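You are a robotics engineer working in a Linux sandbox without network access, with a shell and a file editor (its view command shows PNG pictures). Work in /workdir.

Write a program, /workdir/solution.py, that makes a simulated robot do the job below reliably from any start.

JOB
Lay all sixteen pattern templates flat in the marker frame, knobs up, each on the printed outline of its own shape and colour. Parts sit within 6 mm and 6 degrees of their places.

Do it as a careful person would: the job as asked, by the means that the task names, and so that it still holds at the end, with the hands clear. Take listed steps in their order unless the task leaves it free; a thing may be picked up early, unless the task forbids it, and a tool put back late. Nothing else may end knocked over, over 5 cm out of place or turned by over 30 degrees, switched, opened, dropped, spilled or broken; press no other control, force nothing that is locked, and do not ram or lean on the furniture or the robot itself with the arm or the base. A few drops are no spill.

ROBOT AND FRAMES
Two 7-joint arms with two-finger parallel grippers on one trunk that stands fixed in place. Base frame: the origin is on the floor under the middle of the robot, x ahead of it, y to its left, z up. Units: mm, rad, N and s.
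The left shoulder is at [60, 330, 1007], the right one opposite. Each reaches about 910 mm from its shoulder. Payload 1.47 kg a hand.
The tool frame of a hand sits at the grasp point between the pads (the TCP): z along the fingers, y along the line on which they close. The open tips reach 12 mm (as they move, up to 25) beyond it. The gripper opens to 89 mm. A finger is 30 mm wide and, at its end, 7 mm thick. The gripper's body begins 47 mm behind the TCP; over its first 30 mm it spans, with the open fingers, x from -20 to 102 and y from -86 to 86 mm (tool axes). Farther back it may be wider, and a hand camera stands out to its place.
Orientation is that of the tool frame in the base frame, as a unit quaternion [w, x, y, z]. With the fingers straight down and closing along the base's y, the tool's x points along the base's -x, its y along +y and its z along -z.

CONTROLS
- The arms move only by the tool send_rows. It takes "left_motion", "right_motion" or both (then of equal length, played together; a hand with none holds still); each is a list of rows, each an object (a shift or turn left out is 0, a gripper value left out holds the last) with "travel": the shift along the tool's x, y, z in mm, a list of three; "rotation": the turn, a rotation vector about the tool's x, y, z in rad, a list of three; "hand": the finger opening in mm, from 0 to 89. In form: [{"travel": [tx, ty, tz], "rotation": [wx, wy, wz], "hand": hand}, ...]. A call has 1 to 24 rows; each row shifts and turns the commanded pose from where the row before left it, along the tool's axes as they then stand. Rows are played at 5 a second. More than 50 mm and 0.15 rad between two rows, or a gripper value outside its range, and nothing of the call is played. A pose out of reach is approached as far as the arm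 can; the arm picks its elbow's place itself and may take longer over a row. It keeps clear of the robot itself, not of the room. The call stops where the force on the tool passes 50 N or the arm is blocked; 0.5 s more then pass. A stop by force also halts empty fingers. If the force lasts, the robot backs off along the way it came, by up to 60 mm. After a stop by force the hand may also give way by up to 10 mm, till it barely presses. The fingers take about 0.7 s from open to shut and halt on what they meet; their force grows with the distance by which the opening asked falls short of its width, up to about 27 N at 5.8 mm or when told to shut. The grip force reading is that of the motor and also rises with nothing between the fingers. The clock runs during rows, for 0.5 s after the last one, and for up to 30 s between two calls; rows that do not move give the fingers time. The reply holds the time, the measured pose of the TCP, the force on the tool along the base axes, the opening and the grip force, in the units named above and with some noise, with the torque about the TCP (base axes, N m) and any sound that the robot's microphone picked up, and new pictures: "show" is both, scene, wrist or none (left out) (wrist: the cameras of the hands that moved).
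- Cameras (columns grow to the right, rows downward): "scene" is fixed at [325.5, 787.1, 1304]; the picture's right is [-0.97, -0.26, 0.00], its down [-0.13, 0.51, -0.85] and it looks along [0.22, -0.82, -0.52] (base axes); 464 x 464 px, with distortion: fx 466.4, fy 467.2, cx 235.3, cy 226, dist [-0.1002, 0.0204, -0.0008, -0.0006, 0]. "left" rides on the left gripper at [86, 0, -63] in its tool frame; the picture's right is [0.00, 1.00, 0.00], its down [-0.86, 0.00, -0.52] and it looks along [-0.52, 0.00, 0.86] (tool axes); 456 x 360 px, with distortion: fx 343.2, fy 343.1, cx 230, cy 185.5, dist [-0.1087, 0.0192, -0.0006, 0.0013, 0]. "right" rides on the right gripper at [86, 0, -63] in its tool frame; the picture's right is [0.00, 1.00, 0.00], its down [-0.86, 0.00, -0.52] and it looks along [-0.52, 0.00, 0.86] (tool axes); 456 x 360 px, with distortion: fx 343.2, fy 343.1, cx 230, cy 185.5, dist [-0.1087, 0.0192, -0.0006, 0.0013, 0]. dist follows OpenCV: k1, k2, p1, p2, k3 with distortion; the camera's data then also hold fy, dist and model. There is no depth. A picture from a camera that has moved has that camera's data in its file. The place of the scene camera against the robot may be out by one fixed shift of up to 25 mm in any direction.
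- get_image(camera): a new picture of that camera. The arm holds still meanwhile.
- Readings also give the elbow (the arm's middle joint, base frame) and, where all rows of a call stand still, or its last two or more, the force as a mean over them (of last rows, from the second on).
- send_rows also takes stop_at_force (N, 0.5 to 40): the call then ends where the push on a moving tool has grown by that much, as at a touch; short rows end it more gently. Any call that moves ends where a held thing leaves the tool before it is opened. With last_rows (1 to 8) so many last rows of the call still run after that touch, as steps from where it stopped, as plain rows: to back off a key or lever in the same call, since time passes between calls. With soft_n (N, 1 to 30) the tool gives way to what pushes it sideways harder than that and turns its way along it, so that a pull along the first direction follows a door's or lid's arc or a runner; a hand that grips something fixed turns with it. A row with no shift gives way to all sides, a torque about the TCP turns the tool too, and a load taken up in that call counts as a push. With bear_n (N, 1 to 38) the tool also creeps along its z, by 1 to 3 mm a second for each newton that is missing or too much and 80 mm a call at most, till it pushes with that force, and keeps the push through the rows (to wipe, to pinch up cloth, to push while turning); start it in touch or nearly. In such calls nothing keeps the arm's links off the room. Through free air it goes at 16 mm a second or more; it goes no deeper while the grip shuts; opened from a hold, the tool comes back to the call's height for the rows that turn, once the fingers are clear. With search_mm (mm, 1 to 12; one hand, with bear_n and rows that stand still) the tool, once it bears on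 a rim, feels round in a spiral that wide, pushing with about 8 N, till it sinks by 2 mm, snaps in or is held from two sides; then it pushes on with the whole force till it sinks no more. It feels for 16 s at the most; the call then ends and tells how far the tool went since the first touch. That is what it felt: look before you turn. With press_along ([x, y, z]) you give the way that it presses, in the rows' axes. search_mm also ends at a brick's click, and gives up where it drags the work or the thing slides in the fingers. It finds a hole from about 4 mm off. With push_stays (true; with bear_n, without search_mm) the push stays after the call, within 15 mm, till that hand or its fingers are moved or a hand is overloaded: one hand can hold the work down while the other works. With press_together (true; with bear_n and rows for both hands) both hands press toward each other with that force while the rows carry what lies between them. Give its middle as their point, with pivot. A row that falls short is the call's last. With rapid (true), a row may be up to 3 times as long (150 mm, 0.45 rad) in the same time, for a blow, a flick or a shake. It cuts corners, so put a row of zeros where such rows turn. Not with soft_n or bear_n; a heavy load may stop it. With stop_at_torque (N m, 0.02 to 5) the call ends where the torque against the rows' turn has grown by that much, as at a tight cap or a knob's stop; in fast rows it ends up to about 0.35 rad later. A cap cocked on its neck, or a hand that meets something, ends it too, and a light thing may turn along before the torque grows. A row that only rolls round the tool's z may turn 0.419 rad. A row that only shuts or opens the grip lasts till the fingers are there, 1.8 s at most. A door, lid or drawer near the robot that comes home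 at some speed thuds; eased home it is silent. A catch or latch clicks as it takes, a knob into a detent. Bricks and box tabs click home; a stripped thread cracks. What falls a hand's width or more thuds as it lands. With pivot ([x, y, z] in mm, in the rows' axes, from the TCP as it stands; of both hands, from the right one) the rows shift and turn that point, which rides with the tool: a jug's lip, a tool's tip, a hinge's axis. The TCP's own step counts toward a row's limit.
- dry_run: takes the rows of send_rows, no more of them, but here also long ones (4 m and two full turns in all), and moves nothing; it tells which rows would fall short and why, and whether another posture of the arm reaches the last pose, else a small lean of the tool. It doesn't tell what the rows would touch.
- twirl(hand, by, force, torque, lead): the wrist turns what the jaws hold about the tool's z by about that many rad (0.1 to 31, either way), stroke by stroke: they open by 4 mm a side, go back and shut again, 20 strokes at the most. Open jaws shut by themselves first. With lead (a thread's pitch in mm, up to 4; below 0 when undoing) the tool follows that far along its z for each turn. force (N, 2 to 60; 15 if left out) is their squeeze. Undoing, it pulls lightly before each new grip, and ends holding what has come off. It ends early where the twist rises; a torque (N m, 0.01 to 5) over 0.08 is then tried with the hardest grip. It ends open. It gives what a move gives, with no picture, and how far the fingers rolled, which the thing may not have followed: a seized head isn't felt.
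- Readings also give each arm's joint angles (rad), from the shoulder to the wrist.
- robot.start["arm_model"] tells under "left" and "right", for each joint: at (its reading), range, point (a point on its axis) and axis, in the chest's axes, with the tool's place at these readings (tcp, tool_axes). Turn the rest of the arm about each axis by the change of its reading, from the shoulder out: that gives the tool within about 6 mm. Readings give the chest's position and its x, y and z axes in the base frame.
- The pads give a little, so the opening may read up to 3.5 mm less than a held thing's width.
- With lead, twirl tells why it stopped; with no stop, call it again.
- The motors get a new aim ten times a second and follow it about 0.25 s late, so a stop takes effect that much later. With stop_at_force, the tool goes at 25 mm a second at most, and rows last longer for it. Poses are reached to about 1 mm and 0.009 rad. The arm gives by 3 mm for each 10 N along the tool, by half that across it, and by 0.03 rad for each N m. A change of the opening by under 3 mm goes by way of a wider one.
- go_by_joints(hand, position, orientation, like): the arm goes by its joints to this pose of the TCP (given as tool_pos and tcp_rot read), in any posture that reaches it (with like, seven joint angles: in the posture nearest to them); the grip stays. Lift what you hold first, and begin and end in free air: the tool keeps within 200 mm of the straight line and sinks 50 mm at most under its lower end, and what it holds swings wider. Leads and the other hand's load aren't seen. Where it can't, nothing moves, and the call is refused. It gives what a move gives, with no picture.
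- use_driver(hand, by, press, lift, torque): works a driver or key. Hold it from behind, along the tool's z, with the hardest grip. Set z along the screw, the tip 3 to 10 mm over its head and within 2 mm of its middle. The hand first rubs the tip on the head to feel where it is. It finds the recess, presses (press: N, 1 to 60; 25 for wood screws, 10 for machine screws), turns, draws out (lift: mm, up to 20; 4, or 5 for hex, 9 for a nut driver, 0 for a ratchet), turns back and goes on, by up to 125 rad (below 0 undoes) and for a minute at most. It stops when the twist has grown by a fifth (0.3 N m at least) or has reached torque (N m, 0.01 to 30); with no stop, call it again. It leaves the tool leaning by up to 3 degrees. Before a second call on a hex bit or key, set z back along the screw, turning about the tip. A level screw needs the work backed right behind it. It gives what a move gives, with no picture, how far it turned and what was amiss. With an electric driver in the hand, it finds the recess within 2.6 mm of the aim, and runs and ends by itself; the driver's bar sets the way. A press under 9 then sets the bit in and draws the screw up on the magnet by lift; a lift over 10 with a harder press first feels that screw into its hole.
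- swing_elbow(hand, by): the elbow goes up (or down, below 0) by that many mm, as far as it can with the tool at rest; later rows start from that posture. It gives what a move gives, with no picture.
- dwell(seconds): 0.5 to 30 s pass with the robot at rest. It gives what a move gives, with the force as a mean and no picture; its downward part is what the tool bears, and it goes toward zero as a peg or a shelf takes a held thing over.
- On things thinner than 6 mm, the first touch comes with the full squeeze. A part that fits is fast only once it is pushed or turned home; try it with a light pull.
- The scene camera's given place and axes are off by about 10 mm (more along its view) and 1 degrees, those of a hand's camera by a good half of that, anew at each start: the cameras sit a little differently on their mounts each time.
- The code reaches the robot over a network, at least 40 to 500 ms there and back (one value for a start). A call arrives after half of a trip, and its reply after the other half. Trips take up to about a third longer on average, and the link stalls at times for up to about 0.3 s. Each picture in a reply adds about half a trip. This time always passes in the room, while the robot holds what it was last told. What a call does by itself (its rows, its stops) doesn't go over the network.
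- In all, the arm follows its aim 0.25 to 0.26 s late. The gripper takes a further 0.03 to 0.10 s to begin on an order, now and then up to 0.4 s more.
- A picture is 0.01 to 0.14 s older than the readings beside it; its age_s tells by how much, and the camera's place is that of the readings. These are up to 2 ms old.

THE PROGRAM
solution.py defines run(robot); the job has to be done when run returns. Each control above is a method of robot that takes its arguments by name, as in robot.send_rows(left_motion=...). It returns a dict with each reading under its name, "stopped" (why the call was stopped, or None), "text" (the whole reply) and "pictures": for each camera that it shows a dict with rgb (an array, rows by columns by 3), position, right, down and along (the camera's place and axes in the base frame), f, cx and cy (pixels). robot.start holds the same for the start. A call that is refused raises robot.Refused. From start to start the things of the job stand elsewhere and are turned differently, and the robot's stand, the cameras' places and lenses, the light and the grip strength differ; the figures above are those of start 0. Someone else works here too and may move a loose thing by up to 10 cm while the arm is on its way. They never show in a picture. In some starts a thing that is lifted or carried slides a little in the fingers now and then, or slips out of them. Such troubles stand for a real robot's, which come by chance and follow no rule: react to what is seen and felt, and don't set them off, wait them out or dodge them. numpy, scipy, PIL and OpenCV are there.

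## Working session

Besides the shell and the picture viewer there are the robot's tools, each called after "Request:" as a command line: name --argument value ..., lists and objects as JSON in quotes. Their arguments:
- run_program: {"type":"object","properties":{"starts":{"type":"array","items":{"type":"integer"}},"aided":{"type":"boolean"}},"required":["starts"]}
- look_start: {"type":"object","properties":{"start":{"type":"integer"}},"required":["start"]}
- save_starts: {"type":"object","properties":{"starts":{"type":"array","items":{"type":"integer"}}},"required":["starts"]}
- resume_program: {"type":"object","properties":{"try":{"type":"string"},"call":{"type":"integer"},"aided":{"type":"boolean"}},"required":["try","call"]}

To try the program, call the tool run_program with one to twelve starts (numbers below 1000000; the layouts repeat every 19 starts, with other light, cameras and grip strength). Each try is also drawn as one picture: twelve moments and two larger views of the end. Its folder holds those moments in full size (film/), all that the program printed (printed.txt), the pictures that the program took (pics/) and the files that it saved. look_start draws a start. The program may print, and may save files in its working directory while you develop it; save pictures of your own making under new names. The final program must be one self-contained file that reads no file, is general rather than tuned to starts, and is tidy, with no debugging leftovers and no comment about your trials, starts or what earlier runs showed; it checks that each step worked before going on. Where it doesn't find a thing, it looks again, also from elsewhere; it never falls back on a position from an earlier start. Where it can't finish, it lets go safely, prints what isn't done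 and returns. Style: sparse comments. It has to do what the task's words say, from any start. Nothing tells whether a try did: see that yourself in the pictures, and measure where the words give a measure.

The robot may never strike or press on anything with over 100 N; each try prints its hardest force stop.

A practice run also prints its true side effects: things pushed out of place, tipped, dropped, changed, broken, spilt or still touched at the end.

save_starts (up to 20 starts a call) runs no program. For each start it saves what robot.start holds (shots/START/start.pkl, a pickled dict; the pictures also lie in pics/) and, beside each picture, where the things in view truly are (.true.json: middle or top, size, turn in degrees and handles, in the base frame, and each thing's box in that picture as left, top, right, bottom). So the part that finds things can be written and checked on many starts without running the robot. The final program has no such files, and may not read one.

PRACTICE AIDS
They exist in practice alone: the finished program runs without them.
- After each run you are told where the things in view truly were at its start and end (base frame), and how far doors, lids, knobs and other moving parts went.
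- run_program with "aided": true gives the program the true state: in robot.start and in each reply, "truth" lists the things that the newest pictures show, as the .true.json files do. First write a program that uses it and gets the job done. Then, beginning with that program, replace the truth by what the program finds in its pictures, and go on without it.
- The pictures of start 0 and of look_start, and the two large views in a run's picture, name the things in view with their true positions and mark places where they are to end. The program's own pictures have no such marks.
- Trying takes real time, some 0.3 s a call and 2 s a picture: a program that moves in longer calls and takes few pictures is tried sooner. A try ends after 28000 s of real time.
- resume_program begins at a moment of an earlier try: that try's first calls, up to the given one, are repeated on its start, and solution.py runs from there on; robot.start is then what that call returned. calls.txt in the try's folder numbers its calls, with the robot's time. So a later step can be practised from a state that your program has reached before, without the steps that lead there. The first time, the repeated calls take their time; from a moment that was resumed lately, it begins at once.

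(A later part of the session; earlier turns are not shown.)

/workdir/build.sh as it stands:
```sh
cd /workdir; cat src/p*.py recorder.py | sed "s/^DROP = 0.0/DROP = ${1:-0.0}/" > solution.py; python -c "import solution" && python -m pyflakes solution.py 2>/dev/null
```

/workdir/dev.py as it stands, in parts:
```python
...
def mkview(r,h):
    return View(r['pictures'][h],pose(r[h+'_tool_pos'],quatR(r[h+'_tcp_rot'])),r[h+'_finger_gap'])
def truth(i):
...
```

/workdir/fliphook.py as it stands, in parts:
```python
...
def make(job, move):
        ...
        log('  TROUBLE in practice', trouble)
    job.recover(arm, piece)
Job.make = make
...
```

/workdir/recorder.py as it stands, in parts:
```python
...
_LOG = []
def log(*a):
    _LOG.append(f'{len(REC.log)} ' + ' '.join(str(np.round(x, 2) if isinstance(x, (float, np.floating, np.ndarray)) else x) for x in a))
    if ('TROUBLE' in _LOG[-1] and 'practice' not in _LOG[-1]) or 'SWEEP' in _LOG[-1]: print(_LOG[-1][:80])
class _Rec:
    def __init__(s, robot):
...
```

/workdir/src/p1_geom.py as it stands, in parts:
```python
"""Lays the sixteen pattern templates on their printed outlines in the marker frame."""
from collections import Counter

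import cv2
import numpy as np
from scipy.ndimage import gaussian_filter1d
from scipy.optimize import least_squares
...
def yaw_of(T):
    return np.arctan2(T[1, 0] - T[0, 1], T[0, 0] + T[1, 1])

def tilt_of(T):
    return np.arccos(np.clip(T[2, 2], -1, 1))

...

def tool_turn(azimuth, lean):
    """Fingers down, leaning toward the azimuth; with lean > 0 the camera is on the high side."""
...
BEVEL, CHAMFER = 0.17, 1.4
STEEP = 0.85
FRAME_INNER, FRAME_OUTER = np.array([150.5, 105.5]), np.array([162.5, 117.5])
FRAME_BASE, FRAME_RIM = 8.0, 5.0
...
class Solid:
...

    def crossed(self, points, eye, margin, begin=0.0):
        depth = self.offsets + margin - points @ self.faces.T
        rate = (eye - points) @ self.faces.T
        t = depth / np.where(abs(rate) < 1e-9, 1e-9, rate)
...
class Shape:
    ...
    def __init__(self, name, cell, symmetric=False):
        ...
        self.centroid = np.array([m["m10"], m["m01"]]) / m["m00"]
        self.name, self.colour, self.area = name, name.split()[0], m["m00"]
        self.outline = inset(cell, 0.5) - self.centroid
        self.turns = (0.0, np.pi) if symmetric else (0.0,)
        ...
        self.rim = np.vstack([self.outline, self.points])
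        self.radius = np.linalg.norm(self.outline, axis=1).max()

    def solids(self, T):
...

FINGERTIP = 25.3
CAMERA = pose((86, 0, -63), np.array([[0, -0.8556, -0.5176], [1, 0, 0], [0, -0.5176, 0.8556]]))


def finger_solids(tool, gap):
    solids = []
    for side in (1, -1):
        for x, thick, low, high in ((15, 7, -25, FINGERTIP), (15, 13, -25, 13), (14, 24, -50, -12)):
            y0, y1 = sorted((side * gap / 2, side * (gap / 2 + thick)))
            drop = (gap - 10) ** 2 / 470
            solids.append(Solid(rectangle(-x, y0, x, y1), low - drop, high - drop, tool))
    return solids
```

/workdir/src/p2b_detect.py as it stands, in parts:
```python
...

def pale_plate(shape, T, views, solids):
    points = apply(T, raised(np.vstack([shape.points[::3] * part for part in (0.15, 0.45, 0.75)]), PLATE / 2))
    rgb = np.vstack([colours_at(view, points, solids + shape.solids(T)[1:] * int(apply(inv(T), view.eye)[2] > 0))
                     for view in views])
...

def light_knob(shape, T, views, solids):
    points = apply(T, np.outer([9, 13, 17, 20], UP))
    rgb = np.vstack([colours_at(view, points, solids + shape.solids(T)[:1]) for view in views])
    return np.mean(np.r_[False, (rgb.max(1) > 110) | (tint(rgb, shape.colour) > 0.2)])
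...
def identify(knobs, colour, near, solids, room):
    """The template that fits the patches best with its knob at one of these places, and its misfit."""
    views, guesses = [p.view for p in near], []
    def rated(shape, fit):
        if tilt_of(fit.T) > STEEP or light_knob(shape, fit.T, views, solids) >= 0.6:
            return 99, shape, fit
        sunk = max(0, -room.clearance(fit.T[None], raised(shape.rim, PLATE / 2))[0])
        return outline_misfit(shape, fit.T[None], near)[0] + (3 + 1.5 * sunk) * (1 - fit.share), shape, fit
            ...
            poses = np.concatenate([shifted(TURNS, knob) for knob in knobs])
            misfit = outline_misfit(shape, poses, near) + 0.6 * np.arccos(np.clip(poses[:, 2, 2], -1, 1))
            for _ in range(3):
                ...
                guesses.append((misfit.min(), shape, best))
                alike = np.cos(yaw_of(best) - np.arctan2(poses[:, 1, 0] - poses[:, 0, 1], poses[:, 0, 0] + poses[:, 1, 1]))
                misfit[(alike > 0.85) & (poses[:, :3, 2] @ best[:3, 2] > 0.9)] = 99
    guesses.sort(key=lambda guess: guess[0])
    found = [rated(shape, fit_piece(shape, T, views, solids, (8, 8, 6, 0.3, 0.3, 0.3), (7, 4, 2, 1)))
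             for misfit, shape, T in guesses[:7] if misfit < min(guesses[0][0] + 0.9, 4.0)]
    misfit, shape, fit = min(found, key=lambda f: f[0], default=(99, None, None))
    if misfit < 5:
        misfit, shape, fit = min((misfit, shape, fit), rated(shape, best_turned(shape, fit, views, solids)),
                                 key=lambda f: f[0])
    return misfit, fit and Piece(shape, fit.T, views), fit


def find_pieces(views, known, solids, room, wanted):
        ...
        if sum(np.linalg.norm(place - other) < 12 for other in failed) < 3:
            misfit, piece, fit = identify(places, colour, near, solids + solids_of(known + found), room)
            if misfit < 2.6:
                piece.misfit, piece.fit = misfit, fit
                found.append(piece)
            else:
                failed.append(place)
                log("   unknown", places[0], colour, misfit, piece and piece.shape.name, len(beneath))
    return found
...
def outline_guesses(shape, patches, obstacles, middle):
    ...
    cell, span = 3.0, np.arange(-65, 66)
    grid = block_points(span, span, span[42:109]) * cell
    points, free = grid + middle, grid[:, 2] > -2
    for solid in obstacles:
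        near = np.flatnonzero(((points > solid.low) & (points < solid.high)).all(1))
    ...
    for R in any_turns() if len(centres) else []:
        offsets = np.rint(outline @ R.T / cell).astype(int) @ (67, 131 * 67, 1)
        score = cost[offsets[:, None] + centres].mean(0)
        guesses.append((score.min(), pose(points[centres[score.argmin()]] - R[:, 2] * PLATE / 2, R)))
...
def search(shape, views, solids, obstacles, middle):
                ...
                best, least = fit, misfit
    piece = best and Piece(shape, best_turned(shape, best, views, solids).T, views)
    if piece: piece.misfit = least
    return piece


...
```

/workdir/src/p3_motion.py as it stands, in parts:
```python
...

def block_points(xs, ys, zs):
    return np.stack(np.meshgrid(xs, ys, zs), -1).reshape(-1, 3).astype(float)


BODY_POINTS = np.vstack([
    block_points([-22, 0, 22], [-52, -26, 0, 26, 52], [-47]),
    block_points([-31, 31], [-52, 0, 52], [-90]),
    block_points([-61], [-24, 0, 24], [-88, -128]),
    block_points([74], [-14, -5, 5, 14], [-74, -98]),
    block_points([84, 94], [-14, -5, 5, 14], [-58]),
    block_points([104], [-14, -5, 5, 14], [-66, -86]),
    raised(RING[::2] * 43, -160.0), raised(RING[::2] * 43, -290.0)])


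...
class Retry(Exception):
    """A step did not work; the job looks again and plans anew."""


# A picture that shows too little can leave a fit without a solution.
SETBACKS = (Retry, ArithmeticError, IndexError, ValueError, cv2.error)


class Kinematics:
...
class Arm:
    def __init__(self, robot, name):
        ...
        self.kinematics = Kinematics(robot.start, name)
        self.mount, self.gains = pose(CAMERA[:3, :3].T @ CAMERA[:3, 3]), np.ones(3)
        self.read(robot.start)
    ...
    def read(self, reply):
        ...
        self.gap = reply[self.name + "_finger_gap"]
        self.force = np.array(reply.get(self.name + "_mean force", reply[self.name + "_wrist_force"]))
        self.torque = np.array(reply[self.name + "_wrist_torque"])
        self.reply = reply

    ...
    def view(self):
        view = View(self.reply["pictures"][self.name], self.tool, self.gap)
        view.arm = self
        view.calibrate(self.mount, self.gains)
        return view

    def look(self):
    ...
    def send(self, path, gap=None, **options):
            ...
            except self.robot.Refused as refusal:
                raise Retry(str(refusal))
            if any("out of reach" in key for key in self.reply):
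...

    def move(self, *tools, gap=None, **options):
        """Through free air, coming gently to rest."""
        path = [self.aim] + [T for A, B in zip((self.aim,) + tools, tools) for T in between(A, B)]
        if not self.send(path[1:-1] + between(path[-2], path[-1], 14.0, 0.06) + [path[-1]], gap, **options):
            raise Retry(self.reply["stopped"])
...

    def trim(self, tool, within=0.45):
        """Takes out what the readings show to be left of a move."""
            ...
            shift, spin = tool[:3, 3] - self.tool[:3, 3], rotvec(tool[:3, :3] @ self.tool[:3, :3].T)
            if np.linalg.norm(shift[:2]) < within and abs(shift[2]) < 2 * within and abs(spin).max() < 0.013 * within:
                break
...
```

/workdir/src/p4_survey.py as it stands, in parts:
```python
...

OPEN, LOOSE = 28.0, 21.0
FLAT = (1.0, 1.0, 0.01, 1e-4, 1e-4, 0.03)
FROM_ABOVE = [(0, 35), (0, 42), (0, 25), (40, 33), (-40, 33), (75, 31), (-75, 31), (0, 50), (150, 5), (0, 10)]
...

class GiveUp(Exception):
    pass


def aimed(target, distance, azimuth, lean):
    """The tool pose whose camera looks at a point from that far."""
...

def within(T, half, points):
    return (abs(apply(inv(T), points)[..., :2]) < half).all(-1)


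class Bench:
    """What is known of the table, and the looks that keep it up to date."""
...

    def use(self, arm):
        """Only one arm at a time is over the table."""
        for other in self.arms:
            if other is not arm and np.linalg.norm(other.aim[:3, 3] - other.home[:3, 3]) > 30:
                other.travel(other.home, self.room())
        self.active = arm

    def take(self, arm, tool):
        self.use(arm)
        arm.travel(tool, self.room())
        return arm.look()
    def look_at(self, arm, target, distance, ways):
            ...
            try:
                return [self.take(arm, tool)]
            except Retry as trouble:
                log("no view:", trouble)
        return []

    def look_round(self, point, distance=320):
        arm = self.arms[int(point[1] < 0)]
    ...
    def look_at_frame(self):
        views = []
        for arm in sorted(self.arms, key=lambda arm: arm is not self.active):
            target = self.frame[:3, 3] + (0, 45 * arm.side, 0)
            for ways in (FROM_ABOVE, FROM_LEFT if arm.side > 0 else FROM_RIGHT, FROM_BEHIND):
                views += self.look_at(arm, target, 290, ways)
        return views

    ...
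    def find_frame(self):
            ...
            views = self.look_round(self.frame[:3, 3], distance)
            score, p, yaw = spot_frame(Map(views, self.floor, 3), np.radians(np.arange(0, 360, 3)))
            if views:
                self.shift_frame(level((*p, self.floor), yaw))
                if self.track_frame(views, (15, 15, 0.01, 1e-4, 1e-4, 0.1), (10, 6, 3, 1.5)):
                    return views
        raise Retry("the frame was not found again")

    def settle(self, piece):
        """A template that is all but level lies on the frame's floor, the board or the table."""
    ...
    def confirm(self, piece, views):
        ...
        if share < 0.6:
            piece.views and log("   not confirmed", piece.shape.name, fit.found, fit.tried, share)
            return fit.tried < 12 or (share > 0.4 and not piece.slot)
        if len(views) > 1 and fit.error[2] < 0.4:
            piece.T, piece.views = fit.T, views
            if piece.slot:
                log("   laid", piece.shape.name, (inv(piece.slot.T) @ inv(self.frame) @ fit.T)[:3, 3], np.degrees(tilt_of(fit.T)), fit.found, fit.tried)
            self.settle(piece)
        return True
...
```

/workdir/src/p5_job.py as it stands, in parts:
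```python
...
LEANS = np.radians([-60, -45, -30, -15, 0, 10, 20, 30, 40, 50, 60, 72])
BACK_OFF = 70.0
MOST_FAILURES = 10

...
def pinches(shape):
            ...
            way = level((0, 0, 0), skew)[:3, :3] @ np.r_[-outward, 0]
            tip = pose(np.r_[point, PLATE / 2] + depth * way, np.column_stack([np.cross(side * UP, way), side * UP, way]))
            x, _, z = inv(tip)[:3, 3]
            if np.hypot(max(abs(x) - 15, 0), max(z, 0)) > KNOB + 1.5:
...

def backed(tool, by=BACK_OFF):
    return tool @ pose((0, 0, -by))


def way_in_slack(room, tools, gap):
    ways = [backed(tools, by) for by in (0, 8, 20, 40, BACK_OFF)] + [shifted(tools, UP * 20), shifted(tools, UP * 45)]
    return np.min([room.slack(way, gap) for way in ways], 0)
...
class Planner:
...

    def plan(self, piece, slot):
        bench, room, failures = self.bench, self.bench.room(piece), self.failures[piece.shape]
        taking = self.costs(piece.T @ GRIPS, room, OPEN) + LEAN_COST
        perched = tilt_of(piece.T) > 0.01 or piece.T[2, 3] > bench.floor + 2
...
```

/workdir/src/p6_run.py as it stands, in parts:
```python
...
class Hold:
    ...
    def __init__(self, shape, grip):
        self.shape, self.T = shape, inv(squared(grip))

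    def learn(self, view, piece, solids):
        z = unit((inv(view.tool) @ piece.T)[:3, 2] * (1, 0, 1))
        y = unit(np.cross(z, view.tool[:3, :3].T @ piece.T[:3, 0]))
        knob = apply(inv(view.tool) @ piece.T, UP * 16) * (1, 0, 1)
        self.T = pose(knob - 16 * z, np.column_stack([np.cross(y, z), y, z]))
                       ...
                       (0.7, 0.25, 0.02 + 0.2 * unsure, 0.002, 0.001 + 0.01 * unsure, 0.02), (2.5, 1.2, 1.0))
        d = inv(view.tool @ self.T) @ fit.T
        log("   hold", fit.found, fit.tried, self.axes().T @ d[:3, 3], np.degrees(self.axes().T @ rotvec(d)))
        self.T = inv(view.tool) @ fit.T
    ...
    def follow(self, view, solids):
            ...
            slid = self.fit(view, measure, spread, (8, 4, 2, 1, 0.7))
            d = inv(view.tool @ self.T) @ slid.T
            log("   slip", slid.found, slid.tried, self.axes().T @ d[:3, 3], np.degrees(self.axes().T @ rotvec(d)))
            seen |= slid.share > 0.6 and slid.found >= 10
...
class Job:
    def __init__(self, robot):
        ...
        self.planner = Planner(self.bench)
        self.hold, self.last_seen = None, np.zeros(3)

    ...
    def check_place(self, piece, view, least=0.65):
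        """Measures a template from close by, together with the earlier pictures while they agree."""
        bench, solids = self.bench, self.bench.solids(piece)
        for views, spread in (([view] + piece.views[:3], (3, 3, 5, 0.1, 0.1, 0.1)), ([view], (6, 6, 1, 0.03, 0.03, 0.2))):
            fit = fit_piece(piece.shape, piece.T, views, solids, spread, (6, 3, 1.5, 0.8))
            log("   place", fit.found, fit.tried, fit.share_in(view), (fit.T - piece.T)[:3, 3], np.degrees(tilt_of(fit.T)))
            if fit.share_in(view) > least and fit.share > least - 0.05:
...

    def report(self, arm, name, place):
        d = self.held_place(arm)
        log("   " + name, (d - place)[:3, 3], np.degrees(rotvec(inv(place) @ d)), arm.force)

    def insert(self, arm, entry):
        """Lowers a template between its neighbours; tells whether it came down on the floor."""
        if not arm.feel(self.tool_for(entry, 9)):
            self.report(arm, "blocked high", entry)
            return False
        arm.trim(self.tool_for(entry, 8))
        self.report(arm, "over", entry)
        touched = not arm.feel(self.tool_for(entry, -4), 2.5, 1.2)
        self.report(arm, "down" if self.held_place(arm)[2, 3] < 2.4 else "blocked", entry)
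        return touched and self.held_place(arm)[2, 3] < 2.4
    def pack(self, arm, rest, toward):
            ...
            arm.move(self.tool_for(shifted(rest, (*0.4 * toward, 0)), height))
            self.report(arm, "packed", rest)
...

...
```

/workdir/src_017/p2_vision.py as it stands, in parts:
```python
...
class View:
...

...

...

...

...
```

View /workdir/v/a.png

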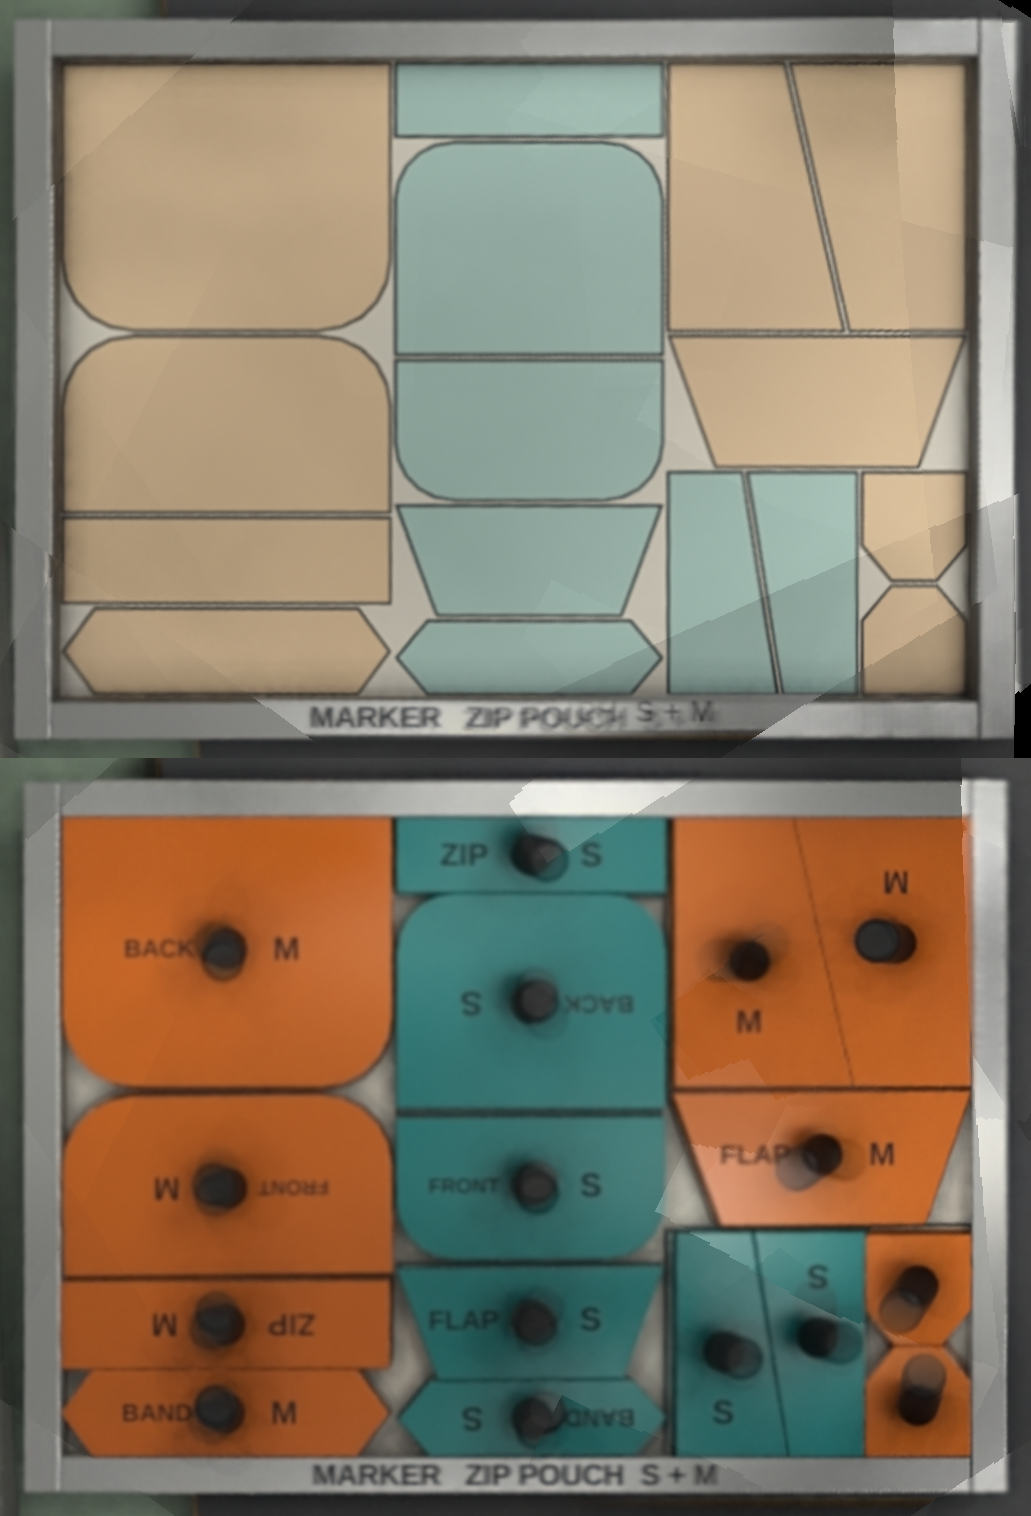

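```bash
cd /workdir && cp -r src src_018 && cat > /tmp/e.py <<'EOF'
from ed import *
sub('src/p1_geom.py',
 ('''"""Lays the sixteen pattern templates on their printed outlines in the marker frame."""
''','''"""Lays the sixteen pattern templates on their printed outlines in the marker frame.

The hand cameras are calibrated on the frame's print, and the templates are found by knob and outline.
Each is taken by its knob, measured in the fingers, lowered by touch and checked where it lies.
"""
'''),
 ('np.arctan2(T[1, 0] - T[0, 1], T[0, 0] + T[1, 1])','np.arctan2(T[..., 1, 0] - T[..., 0, 1], T[..., 0, 0] + T[..., 1, 1])'),
 ('np.arccos(np.clip(T[2, 2], -1, 1))','np.arccos(np.clip(T[..., 2, 2], -1, 1))'),
 ('''def tool_turn(azimuth, lean):''','''def block_points(xs, ys, zs):
    return np.stack(np.meshgrid(xs, ys, zs), -1).reshape(-1, 3).astype(float)


def within(T, half, points):
    return (abs(apply(inv(T), points)[..., :2]) < half).all(-1)


def backed(tool, by=70.0):
    return tool @ pose((0, 0, -by))


def tool_turn(azimuth, lean):'''),
 ('STEEP = 0.85\n','STEEP = 0.85  # tilted by more than this, a template lies on its side\n'),
 ('self.name, self.colour, self.area = name, name.split()[0], m["m00"]\n','self.name, self.colour = name, name.split()[0]\n        self.area = m["m00"]  # dev\n'),
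 ('        self.radius = np.linalg.norm(self.outline, axis=1).max()\n',''),
 ('''    def crossed(self, points, eye, margin, begin=0.0):
''','''    def crossed(self, points, eye, margin, begin=0.0):
        """Whether the lines from the points to the eye pass through it."""
'''),
 ('''FINGERTIP = 25.3
''','''FINGERTIP = 25.3
OPEN, LOOSE = 28.0, 21.0
'''),
 ('''[0, -0.5176, 0.8556]]))
''','''[0, -0.5176, 0.8556]]))
MOUNT = pose(CAMERA[:3, :3].T @ CAMERA[:3, 3])
'''),
 ('''    solids = []
    for side in (1, -1):
''','''    solids, drop = [], (gap - 10) ** 2 / 470
    for side in (1, -1):
'''),
 ('            drop = (gap - 10) ** 2 / 470\n',''))
sub('src/p2_vision.py',
 ('''    def __init__(self, picture, tool, gap):
        self.tool, self.gap = tool, gap
''','''    def __init__(self, picture, arm):
        self.arm, self.tool, self.gap = arm, arm.tool, arm.gap
'''),
 ('self.calibrate(pose(CAMERA[:3, :3].T @ CAMERA[:3, 3]), np.ones(3))','self.calibrate(arm.mount, arm.gains)'),
 ('[pose(CAMERA[:3, :3].T @ CAMERA[:3, 3] + m[:3], m[3:] / 200)','[pose(MOUNT[:3, 3] + m[:3], m[3:] / 200)'),
 (', diff_step=None',''),
 ('''        grid = ((self.points[:, None] + self.outward[:, None] * self.ACROSS[:, None] + (160, 115)) * 10)
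        grid = grid.astype(np.float32)
''','''        grid = np.float32((self.points[:, None] + self.outward[:, None] * self.ACROSS[:, None] + (160, 115)) * 10)
'''))
sub('src/p2b_detect.py',
 ('0.6 * np.arccos(np.clip(poses[:, 2, 2], -1, 1))','0.6 * tilt_of(poses)'),
 ('''                alike = np.cos(yaw_of(best) - np.arctan2(poses[:, 1, 0] - poses[:, 0, 1], poses[:, 0, 0] + poses[:, 1, 1]))
                misfit[(alike > 0.85) & (poses[:, :3, 2] @ best[:3, 2] > 0.9)] = 99
''','''                misfit[(np.cos(yaw_of(best) - yaw_of(poses)) > 0.85) & (poses[:, :3, 2] @ best[:3, 2] > 0.9)] = np.inf
'''),
 ('''"""The template that fits the patches best with its knob at one of these places, and its misfit."""''',
  '''"""The misfit, shape and fit of the template that suits the patches best with its knob at one of these places."""'''),
 ('            return 99, shape, fit\n','            return np.inf, shape, fit\n'),
 ('''    misfit, shape, fit = min(found, key=lambda f: f[0], default=(99, None, None))
    if misfit < 5:
        misfit, shape, fit = min((misfit, shape, fit), rated(shape, best_turned(shape, fit, views, solids)),
                                 key=lambda f: f[0])
    return misfit, fit and Piece(shape, fit.T, views), fit
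''','''    misfit, shape, fit = best = min(found, key=lambda f: f[0], default=(np.inf, None, None))
    if misfit < 5:
        best = min(best, rated(shape, best_turned(shape, fit, views, solids)), key=lambda f: f[0])
    return best
'''),
 ('''            misfit, piece, fit = identify(places, colour, near, solids + solids_of(known + found), room)
            if misfit < 2.6:
                piece.misfit, piece.fit = misfit, fit
                found.append(piece)
''','''            misfit, shape, fit = identify(places, colour, near, solids + solids_of(known + found), room)
            if misfit < 2.6:
                found.append(Piece(shape, fit.T, [p.view for p in near]))
                found[-1].misfit, found[-1].fit = misfit, fit  # dev
'''),
 ('piece and piece.shape.name, len(beneath)','shape and shape.name, len(beneath)'),
 ('''    piece = best and Piece(shape, best_turned(shape, best, views, solids).T, views)
    if piece: piece.misfit = least
    return piece
''','''    Piece.misfit = least  # dev
    return best and Piece(shape, best_turned(shape, best, views, solids).T, views)
'''),
 ('''    grid = block_points(span, span, span[42:109]) * cell
''','''    grid = block_points(span, span, span[42:109]) * cell
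    strides = (67, 131 * 67, 1)
'''),
 ('@ (67, 131 * 67, 1)\n        score','@ strides\n        score'),
 ('''def pale_plate(shape, T, views, solids):
''','''def pale_plate(shape, T, views, solids):
    """The share of a supposed plate that lacks its colour."""
'''),
 ('''def light_knob(shape, T, views, solids):
''','''def light_knob(shape, T, views, solids):
    """The share of a supposed knob that is not dark."""
'''))
sub('src/p3_motion.py',
 ('''def block_points(xs, ys, zs):
    return np.stack(np.meshgrid(xs, ys, zs), -1).reshape(-1, 3).astype(float)


''',''),
 ('pose(CAMERA[:3, :3].T @ CAMERA[:3, 3]), np.ones(3)','MOUNT, np.ones(3)'),
 ('''        self.force = np.array(reply.get(self.name + "_mean force", reply[self.name + "_wrist_force"]))
        self.torque = np.array(reply[self.name + "_wrist_torque"])
''','''        self.force = np.array(reply.get(self.name + "_mean force", reply[self.name + "_wrist_force"]))  # dev
'''),
 ('''        view = View(self.reply["pictures"][self.name], self.tool, self.gap)
        view.arm = self
        view.calibrate(self.mount, self.gains)
        return view
''','''        return View(self.reply["pictures"][self.name], self)
'''),
 ('def trim(self, tool, within=0.45):','def trim(self, tool, allowed=0.45):'),
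 ('< within and abs(shift[2]) < 2 * within and abs(spin).max() < 0.013 * within:','< allowed and abs(shift[2]) < 2 * allowed and abs(spin).max() < allowed / 77:'),
 ('raise Retry(str(refusal))','raise Retry(str(refusal)) from refusal'),
 ('''    def move(self, *tools, gap=None, **options):''','''    def move(self, *tools, gap=None):'''),
 ('+ [path[-1]], gap, **options):','+ [path[-1]], gap):'),
 ('''    """A step did not work; the job looks again and plans anew."""

''','''    """A step did not work; the job looks again and plans anew."""


class GiveUp(Exception):
    """The job cannot be finished."""

'''))
sub('src/p4_survey.py',
 ('OPEN, LOOSE = 28.0, 21.0\n',''),
 ('''class GiveUp(Exception):
    pass


''',''),
 ('''def within(T, half, points):
    return (abs(apply(inv(T), points)[..., :2]) < half).all(-1)


''',''),
 ('''            except Retry as trouble:
                log("no view:", trouble)
''','''            except Retry:
                log("no view")
                continue
'''),
 ('''                if self.track_frame(views, (15, 15, 0.01, 1e-4, 1e-4, 0.1), (10, 6, 3, 1.5)):
                    return views
''','''                if self.track_frame(views, (15, 15, 0.01, 1e-4, 1e-4, 0.1), (10, 6, 3, 1.5)):
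                    for piece in self.pieces:
                        piece.slot = self.slot_of(piece)
                    return views
'''),
 ('''            piece.views and log("   not confirmed", piece.shape.name, fit.found, fit.tried, share)
''','''            piece.views and log("   not confirmed", piece.shape.name, fit.found, fit.tried, share)  # dev
'''),
 ('''            if piece.slot:
                log("   laid", piece.shape.name, (inv(piece.slot.T) @ inv(self.frame) @ fit.T)[:3, 3], np.degrees(tilt_of(fit.T)), fit.found, fit.tried)
''','''            piece.slot and log("   laid", piece.shape.name, (inv(piece.slot.T) @ inv(self.frame) @ fit.T)[:3, 3], np.degrees(tilt_of(fit.T)), fit.found, fit.tried)  # dev
'''),
 ('''        views = []
        for arm in sorted(self.arms, key=lambda arm: arm is not self.active):
            for row, back in enumerate((120, 270, 410)):
                for side in (90, 270, 450)[::-1 if row == 1 else 1]:
                    middle = (self.frame if self.board is None else self.board)[1, 3]
''','''        views, middle = [], (self.frame if self.board is None else self.board)[1, 3]
        for arm in self.in_turn():
            for row, back in enumerate((120, 270, 410)):
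                for side in (90, 270, 450)[::-1 if row == 1 else 1]:
'''),
 ('''        for arm in sorted(self.arms, key=lambda arm: arm is not self.active):
            target = self.frame''','''        for arm in self.in_turn():
            target = self.frame'''),
 ('''    def take(self, arm, tool):''','''    def in_turn(self):
        return sorted(self.arms, key=lambda arm: arm is not self.active)

    def take(self, arm, tool):'''))
sub('src/p5_job.py',
 ('BACK_OFF = 70.0\n',''),
 ('''def backed(tool, by=BACK_OFF):
    return tool @ pose((0, 0, -by))


''',''),
 ('(0, 8, 20, 40, BACK_OFF)','(0, 8, 20, 40, 70)'),
 ('''            tip = pose(np.r_[point, PLATE / 2] + depth * way, np.column_stack([np.cross(side * UP, way), side * UP, way]))
''','''            axes = np.column_stack([np.cross(side * UP, way), side * UP, way])
            tip = pose(np.r_[point, PLATE / 2] + depth * way, axes)
'''),
 ('''    def plan(self, piece, slot):
''','''    def plan(self, piece, slot):
        """The easiest move to a slot, or to a place from which a new grip will get there."""
'''))
sub('src/p6_run.py',
 ('''        d = inv(view.tool @ self.T) @ fit.T
''','''        d = inv(view.tool @ self.T) @ fit.T  # dev
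'''),
 ('''            d = inv(view.tool @ self.T) @ slid.T
''','''            d = inv(view.tool @ self.T) @ slid.T  # dev
'''),
 ('''        self.shape, self.T = shape, inv(squared(grip))

    def learn(self, view, piece, solids):
''','''        self.shape, self.T = shape, inv(squared(grip))
        self.plan, self.letters = None, []

    def learn(self, view, piece, solids):
        """Measures the template in the shut fingers, and notes the lettering on its plate."""
'''),
 ('''    def report(self, arm, name, place):
        d = self.held_place(arm)
        log("   " + name, (d - place)[:3, 3], np.degrees(rotvec(inv(place) @ d)), arm.force)

''',''),
 ('self.report(arm, "blocked high", entry)','log_place(self, arm, "blocked high", entry)'),
 ('self.report(arm, "over", entry)','log_place(self, arm, "over", entry)'),
 ('self.report(arm, "down" if','log_place(self, arm, "down" if'),
 ('self.report(arm, "packed", rest)','log_place(self, arm, "packed", rest)'),
 ('''        bench, solids = self.bench, self.bench.solids(piece)
        for views, spread in (([view] + piece.views[:3], (3, 3, 5, 0.1, 0.1, 0.1)), ([view], (6, 6, 1, 0.03, 0.03, 0.2))):
''','''        bench, solids = self.bench, self.bench.solids(piece)
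        for views, spread in (([view] + piece.views[:3], (3, 3, 5, 0.1, 0.1, 0.1)),
                              ([view], (6, 6, 1, 0.03, 0.03, 0.2))):
'''),
 ('self.hold, self.last_seen = None, np.zeros(3)','self.move = self.hold = None\n        self.last_seen = np.zeros(3)'))
span('src/p6_run.py','    def put_aside(self, arm, piece):',None,'''    def lower_here(self, arm, piece):
        arm.feel(shifted(arm.aim, UP * (self.bench.table + 20 - arm.aim[2, 3])), step=3.0)
        self.release(arm, piece)

    def put_aside(self, arm, piece):
        """Frees the hand: at a free place if one can be reached, else gently where it is."""
        with suppress(*SETBACKS):
            arm.move(shifted(arm.aim, UP * max(0, self.lift_height(arm.aim, piece))))
            for rest in self.planner.ways_to_rest(arm, piece, inv(self.held))[:3]:
                if self.set_down(arm, piece, rest):
                    return
        if self.hold and arm.holds():
            self.lower_here(arm, piece)

    def recover(self):
        """After a move that failed: frees the hand, draws it back and finds the template anew."""
        bench, arm, piece = self.bench, self.move.arm, self.move.piece
        troubled = (arm.tool @ self.held if self.hold else piece.T)[:3, 3]
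        if self.hold and arm.holds():
            self.put_aside(arm, piece)
        if self.hold:
            self.follow_hand(arm, piece)
        self.move = self.hold = None
        self.last_seen = piece.T[:3, 3]
        bench.pieces.remove(piece)
        arm.grip(OPEN)
        if arm.tool[2, 3] < bench.floor + 70:
            arm.move(backed(arm.aim, 15), backed(arm.aim, 55))
        log("  looking round", piece.T[:3, 3])
        bench.inspect(self.last_seen)
        if np.linalg.norm((self.last_seen - troubled)[:2]) > 70:
            bench.inspect(troubled)

    def make(self, move):
        arm, piece, failures = move.arm, move.piece, self.planner.failures
        log(piece.shape.name, arm.name, "slot", SLOTS.index(move.slot) if move.slot else move.rest[:3, 3], "lean", np.degrees(np.arcsin(move.grip[2, 0])), "cost", move.cost)
        least = 0.65 if move.slot or failures[piece.shape] < 2 else 0.45
        failures[piece.shape] += 1
        self.check_place(piece, self.bench.take(arm, backed(piece.T @ move.grip)), least)
        if piece.slot:
            return
        self.pick(arm, piece, move.grip)
        if move.slot:
            self.lay(arm, piece, move.slot, move.turn)
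            failures[piece.shape] = 0
        elif self.set_down(arm, piece, move.rest):
            failures[piece.shape] -= 0.5
        else:
            raise Retry("the resting place is taken")

    def work(self):
        bench, sweeps = self.bench, 0
        bench.survey()
        for _ in range(120):
            try:
                if self.move:
                    self.recover()
                if not bench.open_slots():
                    bench.update(bench.look_at_frame())
                    if not bench.open_slots():
                        return
                self.move = self.planner.next_move(patient=sweeps < 2)
                if self.move:
                    self.make(self.move)
                    self.move = None
                elif sweeps < 4:
                    sweeps += 1
                    log("SWEEP")
                    bench.look_again(50.0 * (sweeps % 3 - 1), self.last_seen)
                else:
                    raise GiveUp("no template for them was found within reach")
            except SETBACKS as trouble:
                log("  TROUBLE:", trouble if isinstance(trouble, Retry) else "CRASH " + __import__("traceback").format_exc())
                print(f"Trying again{' with the ' + self.move.piece.shape.name if self.move else ''}: {trouble}.")
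        raise GiveUp("too many steps failed")

    def stand_clear(self):
        for arm in self.bench.in_turn():
            try:
                if self.hold and arm.holds():
                    self.lower_here(arm, self.move.piece)
                self.bench.park(arm)
            except SETBACKS as trouble:
                print(f"The {arm.name} arm did not get back to its side: {trouble}.")


def run(robot):
    job = Job(robot)
    try:
        job.work()
        print("All sixteen templates lie flat on their outlines.")
    except (GiveUp, robot.Refused, *SETBACKS) as trouble:
        print("Not laid:", ", ".join(slot.shape.name for slot in job.bench.open_slots()), f"({trouble}).")
    job.stand_clear()
''')
sub('src/p4_survey.py',('''    def use(self, arm):
        """Only one arm at a time is over the table."""
        for other in self.arms:
            if other is not arm and np.linalg.norm(other.aim[:3, 3] - other.home[:3, 3]) > 30:
                other.travel(other.home, self.room())
        self.active = arm

''','''    def park(self, arm):
        if np.linalg.norm(arm.aim[:3, 3] - arm.home[:3, 3]) > 30:
            arm.travel(arm.home, self.room())

'''),
('''        self.use(arm)
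''','''        """A picture from a tool pose; only one arm at a time is over the table."""
        self.park(self.arms[arm is self.arms[0]])
        self.active = arm
'''),
('''            try:
                return [self.take(arm, tool)]
            except Retry:
                log("no view")
                continue
''','''            with suppress(Retry):
                return [self.take(arm, tool)]
            log("no view")
'''))
sub('src/p1_geom.py',('from collections import Counter\n','from collections import Counter\nfrom contextlib import suppress\n'))
sub('dev.py',("return View(r['pictures'][h],pose(r[h+'_tool_pos'],quatR(r[h+'_tcp_rot'])),r[h+'_finger_gap'])",
 "return View(r['pictures'][h],__import__('types').SimpleNamespace(tool=pose(r[h+'_tool_pos'],quatR(r[h+'_tcp_rot'])),gap=r[h+'_finger_gap'],mount=MOUNT,gains=np.ones(3)))"))
sub('recorder.py',("    if ('TROUBLE' in _LOG[-1] and 'practice' not in _LOG[-1]) or 'SWEEP' in _LOG[-1]: print(_LOG[-1][:80])\n",
"""    if 'CRASH' in _LOG[-1] or 'SWEEP' in _LOG[-1]: print(_LOG[-1][-300:])
def log_place(job, arm, name, place):
    d = job.held_place(arm)
    log("   " + name, (d - place)[:3, 3], np.degrees(rotvec(inv(place) @ d)), arm.force)
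"""))
sub('fliphook.py',("job.recover(arm, piece)","job.recover()"))
EOF
PYTHONPATH=. python /tmp/e.py && cat > final.py <<'EOF'
import glob,re,ast
s=''.join(open(f).read() for f in sorted(glob.glob('/workdir/src/p*.py')))
s=''.join(l for l in s.splitlines(True) if not (re.match(r'\s*log(_place)?\(',l) or l.rstrip().endswith('# dev')))
t=ast.parse(s)
open('/workdir/final_solution.py','w').write(s)
print(len(s.splitlines()),'lines; long:',[i+1 for i,l in enumerate(s.splitlines()) if len(l)>120])
import collections,builtins
names=collections.Counter(n.id for n in ast.walk(t) if isinstance(n,ast.Name) and isinstance(n.ctx,ast.Load))
attrs=collections.Counter(n.attr for n in ast.walk(t) if isinstance(n,ast.Attribute) and isinstance(n.ctx,ast.Load))
defs={n.name for n in ast.walk(t) if isinstance(n,(ast.FunctionDef,ast.ClassDef))}
stored={n.id for n in ast.walk(t) if isinstance(n,ast.Name) and isinstance(n.ctx,ast.Store)}
sattr={n.attr for n in ast.walk(t) if isinstance(n,ast.Attribute) and isinstance(n.ctx,ast.Store)}
print('unused',[d for d in defs|stored|sattr if not names[d] and not attrs[d] and not d.startswith('_')])
args={a.arg for n in ast.walk(t) if isinstance(n,ast.arguments) for a in n.args+n.kwonlyargs+[x for x in(n.vararg,n.kwarg) if x]}
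imps={(a.asname or a.name) for n in ast.walk(t) if isinstance(n,(ast.Import,ast.ImportFrom)) for a in n.names}
exc={n.name for n in ast.walk(t) if isinstance(n,ast.ExceptHandler)}
print('undefined',[n for n in names if n not in defs|stored|args|imps|exc and not hasattr(builtins,n)])
for f in ast.walk(t):
    if isinstance(f,ast.FunctionDef):
        ld={n.id for n in ast.walk(f) if isinstance(n,ast.Name) and isinstance(n.ctx,ast.Load)}
        st={n.id for n in ast.walk(f) if isinstance(n,ast.Name) and isinstance(n.ctx,ast.Store)}|{a.arg for a in f.args.args}
        u=st-ld-{'_','self'}
        if u: print(f.name,'unused locals',u)
EOF
python final.py; python -c "import final_solution"; grep -n "log\b\|log(" final_solution.py
```

```text
2017 lines; long: []
unused ['run']
undefined []
find_frame unused locals {'score'}
336:    return np.log(rgb.max(-1) + 10)
628:    lit = np.clip(brightness(chart.rgb) - np.log(95), -0.25, 0.25) * 4
732:        knob = cv2.morphologyEx((near & (light < np.log(62))).astype(np.uint8), cv2.MORPH_OPEN, disc(size / 2))
```

```bash
cd /workdir && sed -i 's/            score, p, yaw = spot_frame(Map(views, self.floor, 3)/            _, p, yaw = spot_frame(Map(views, self.floor, 3)/' src/p4_survey.py && python final.py && sh build.sh 2>/dev/null; python t22.py 018_start22:540 | tail -3; grep -n "^DROP" solution.py
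```

```text
2017 lines; long: []
unused ['run']
undefined []
   found teal gusset [ 447.77 -105.76  759.85] 92.55 0.0 1.42
   found teal zip facing [603.96  -8.85 762.  ] -88.34 1.02 1.15
   n 16 laid 6 6.4
2090:DROP = 0.0
```

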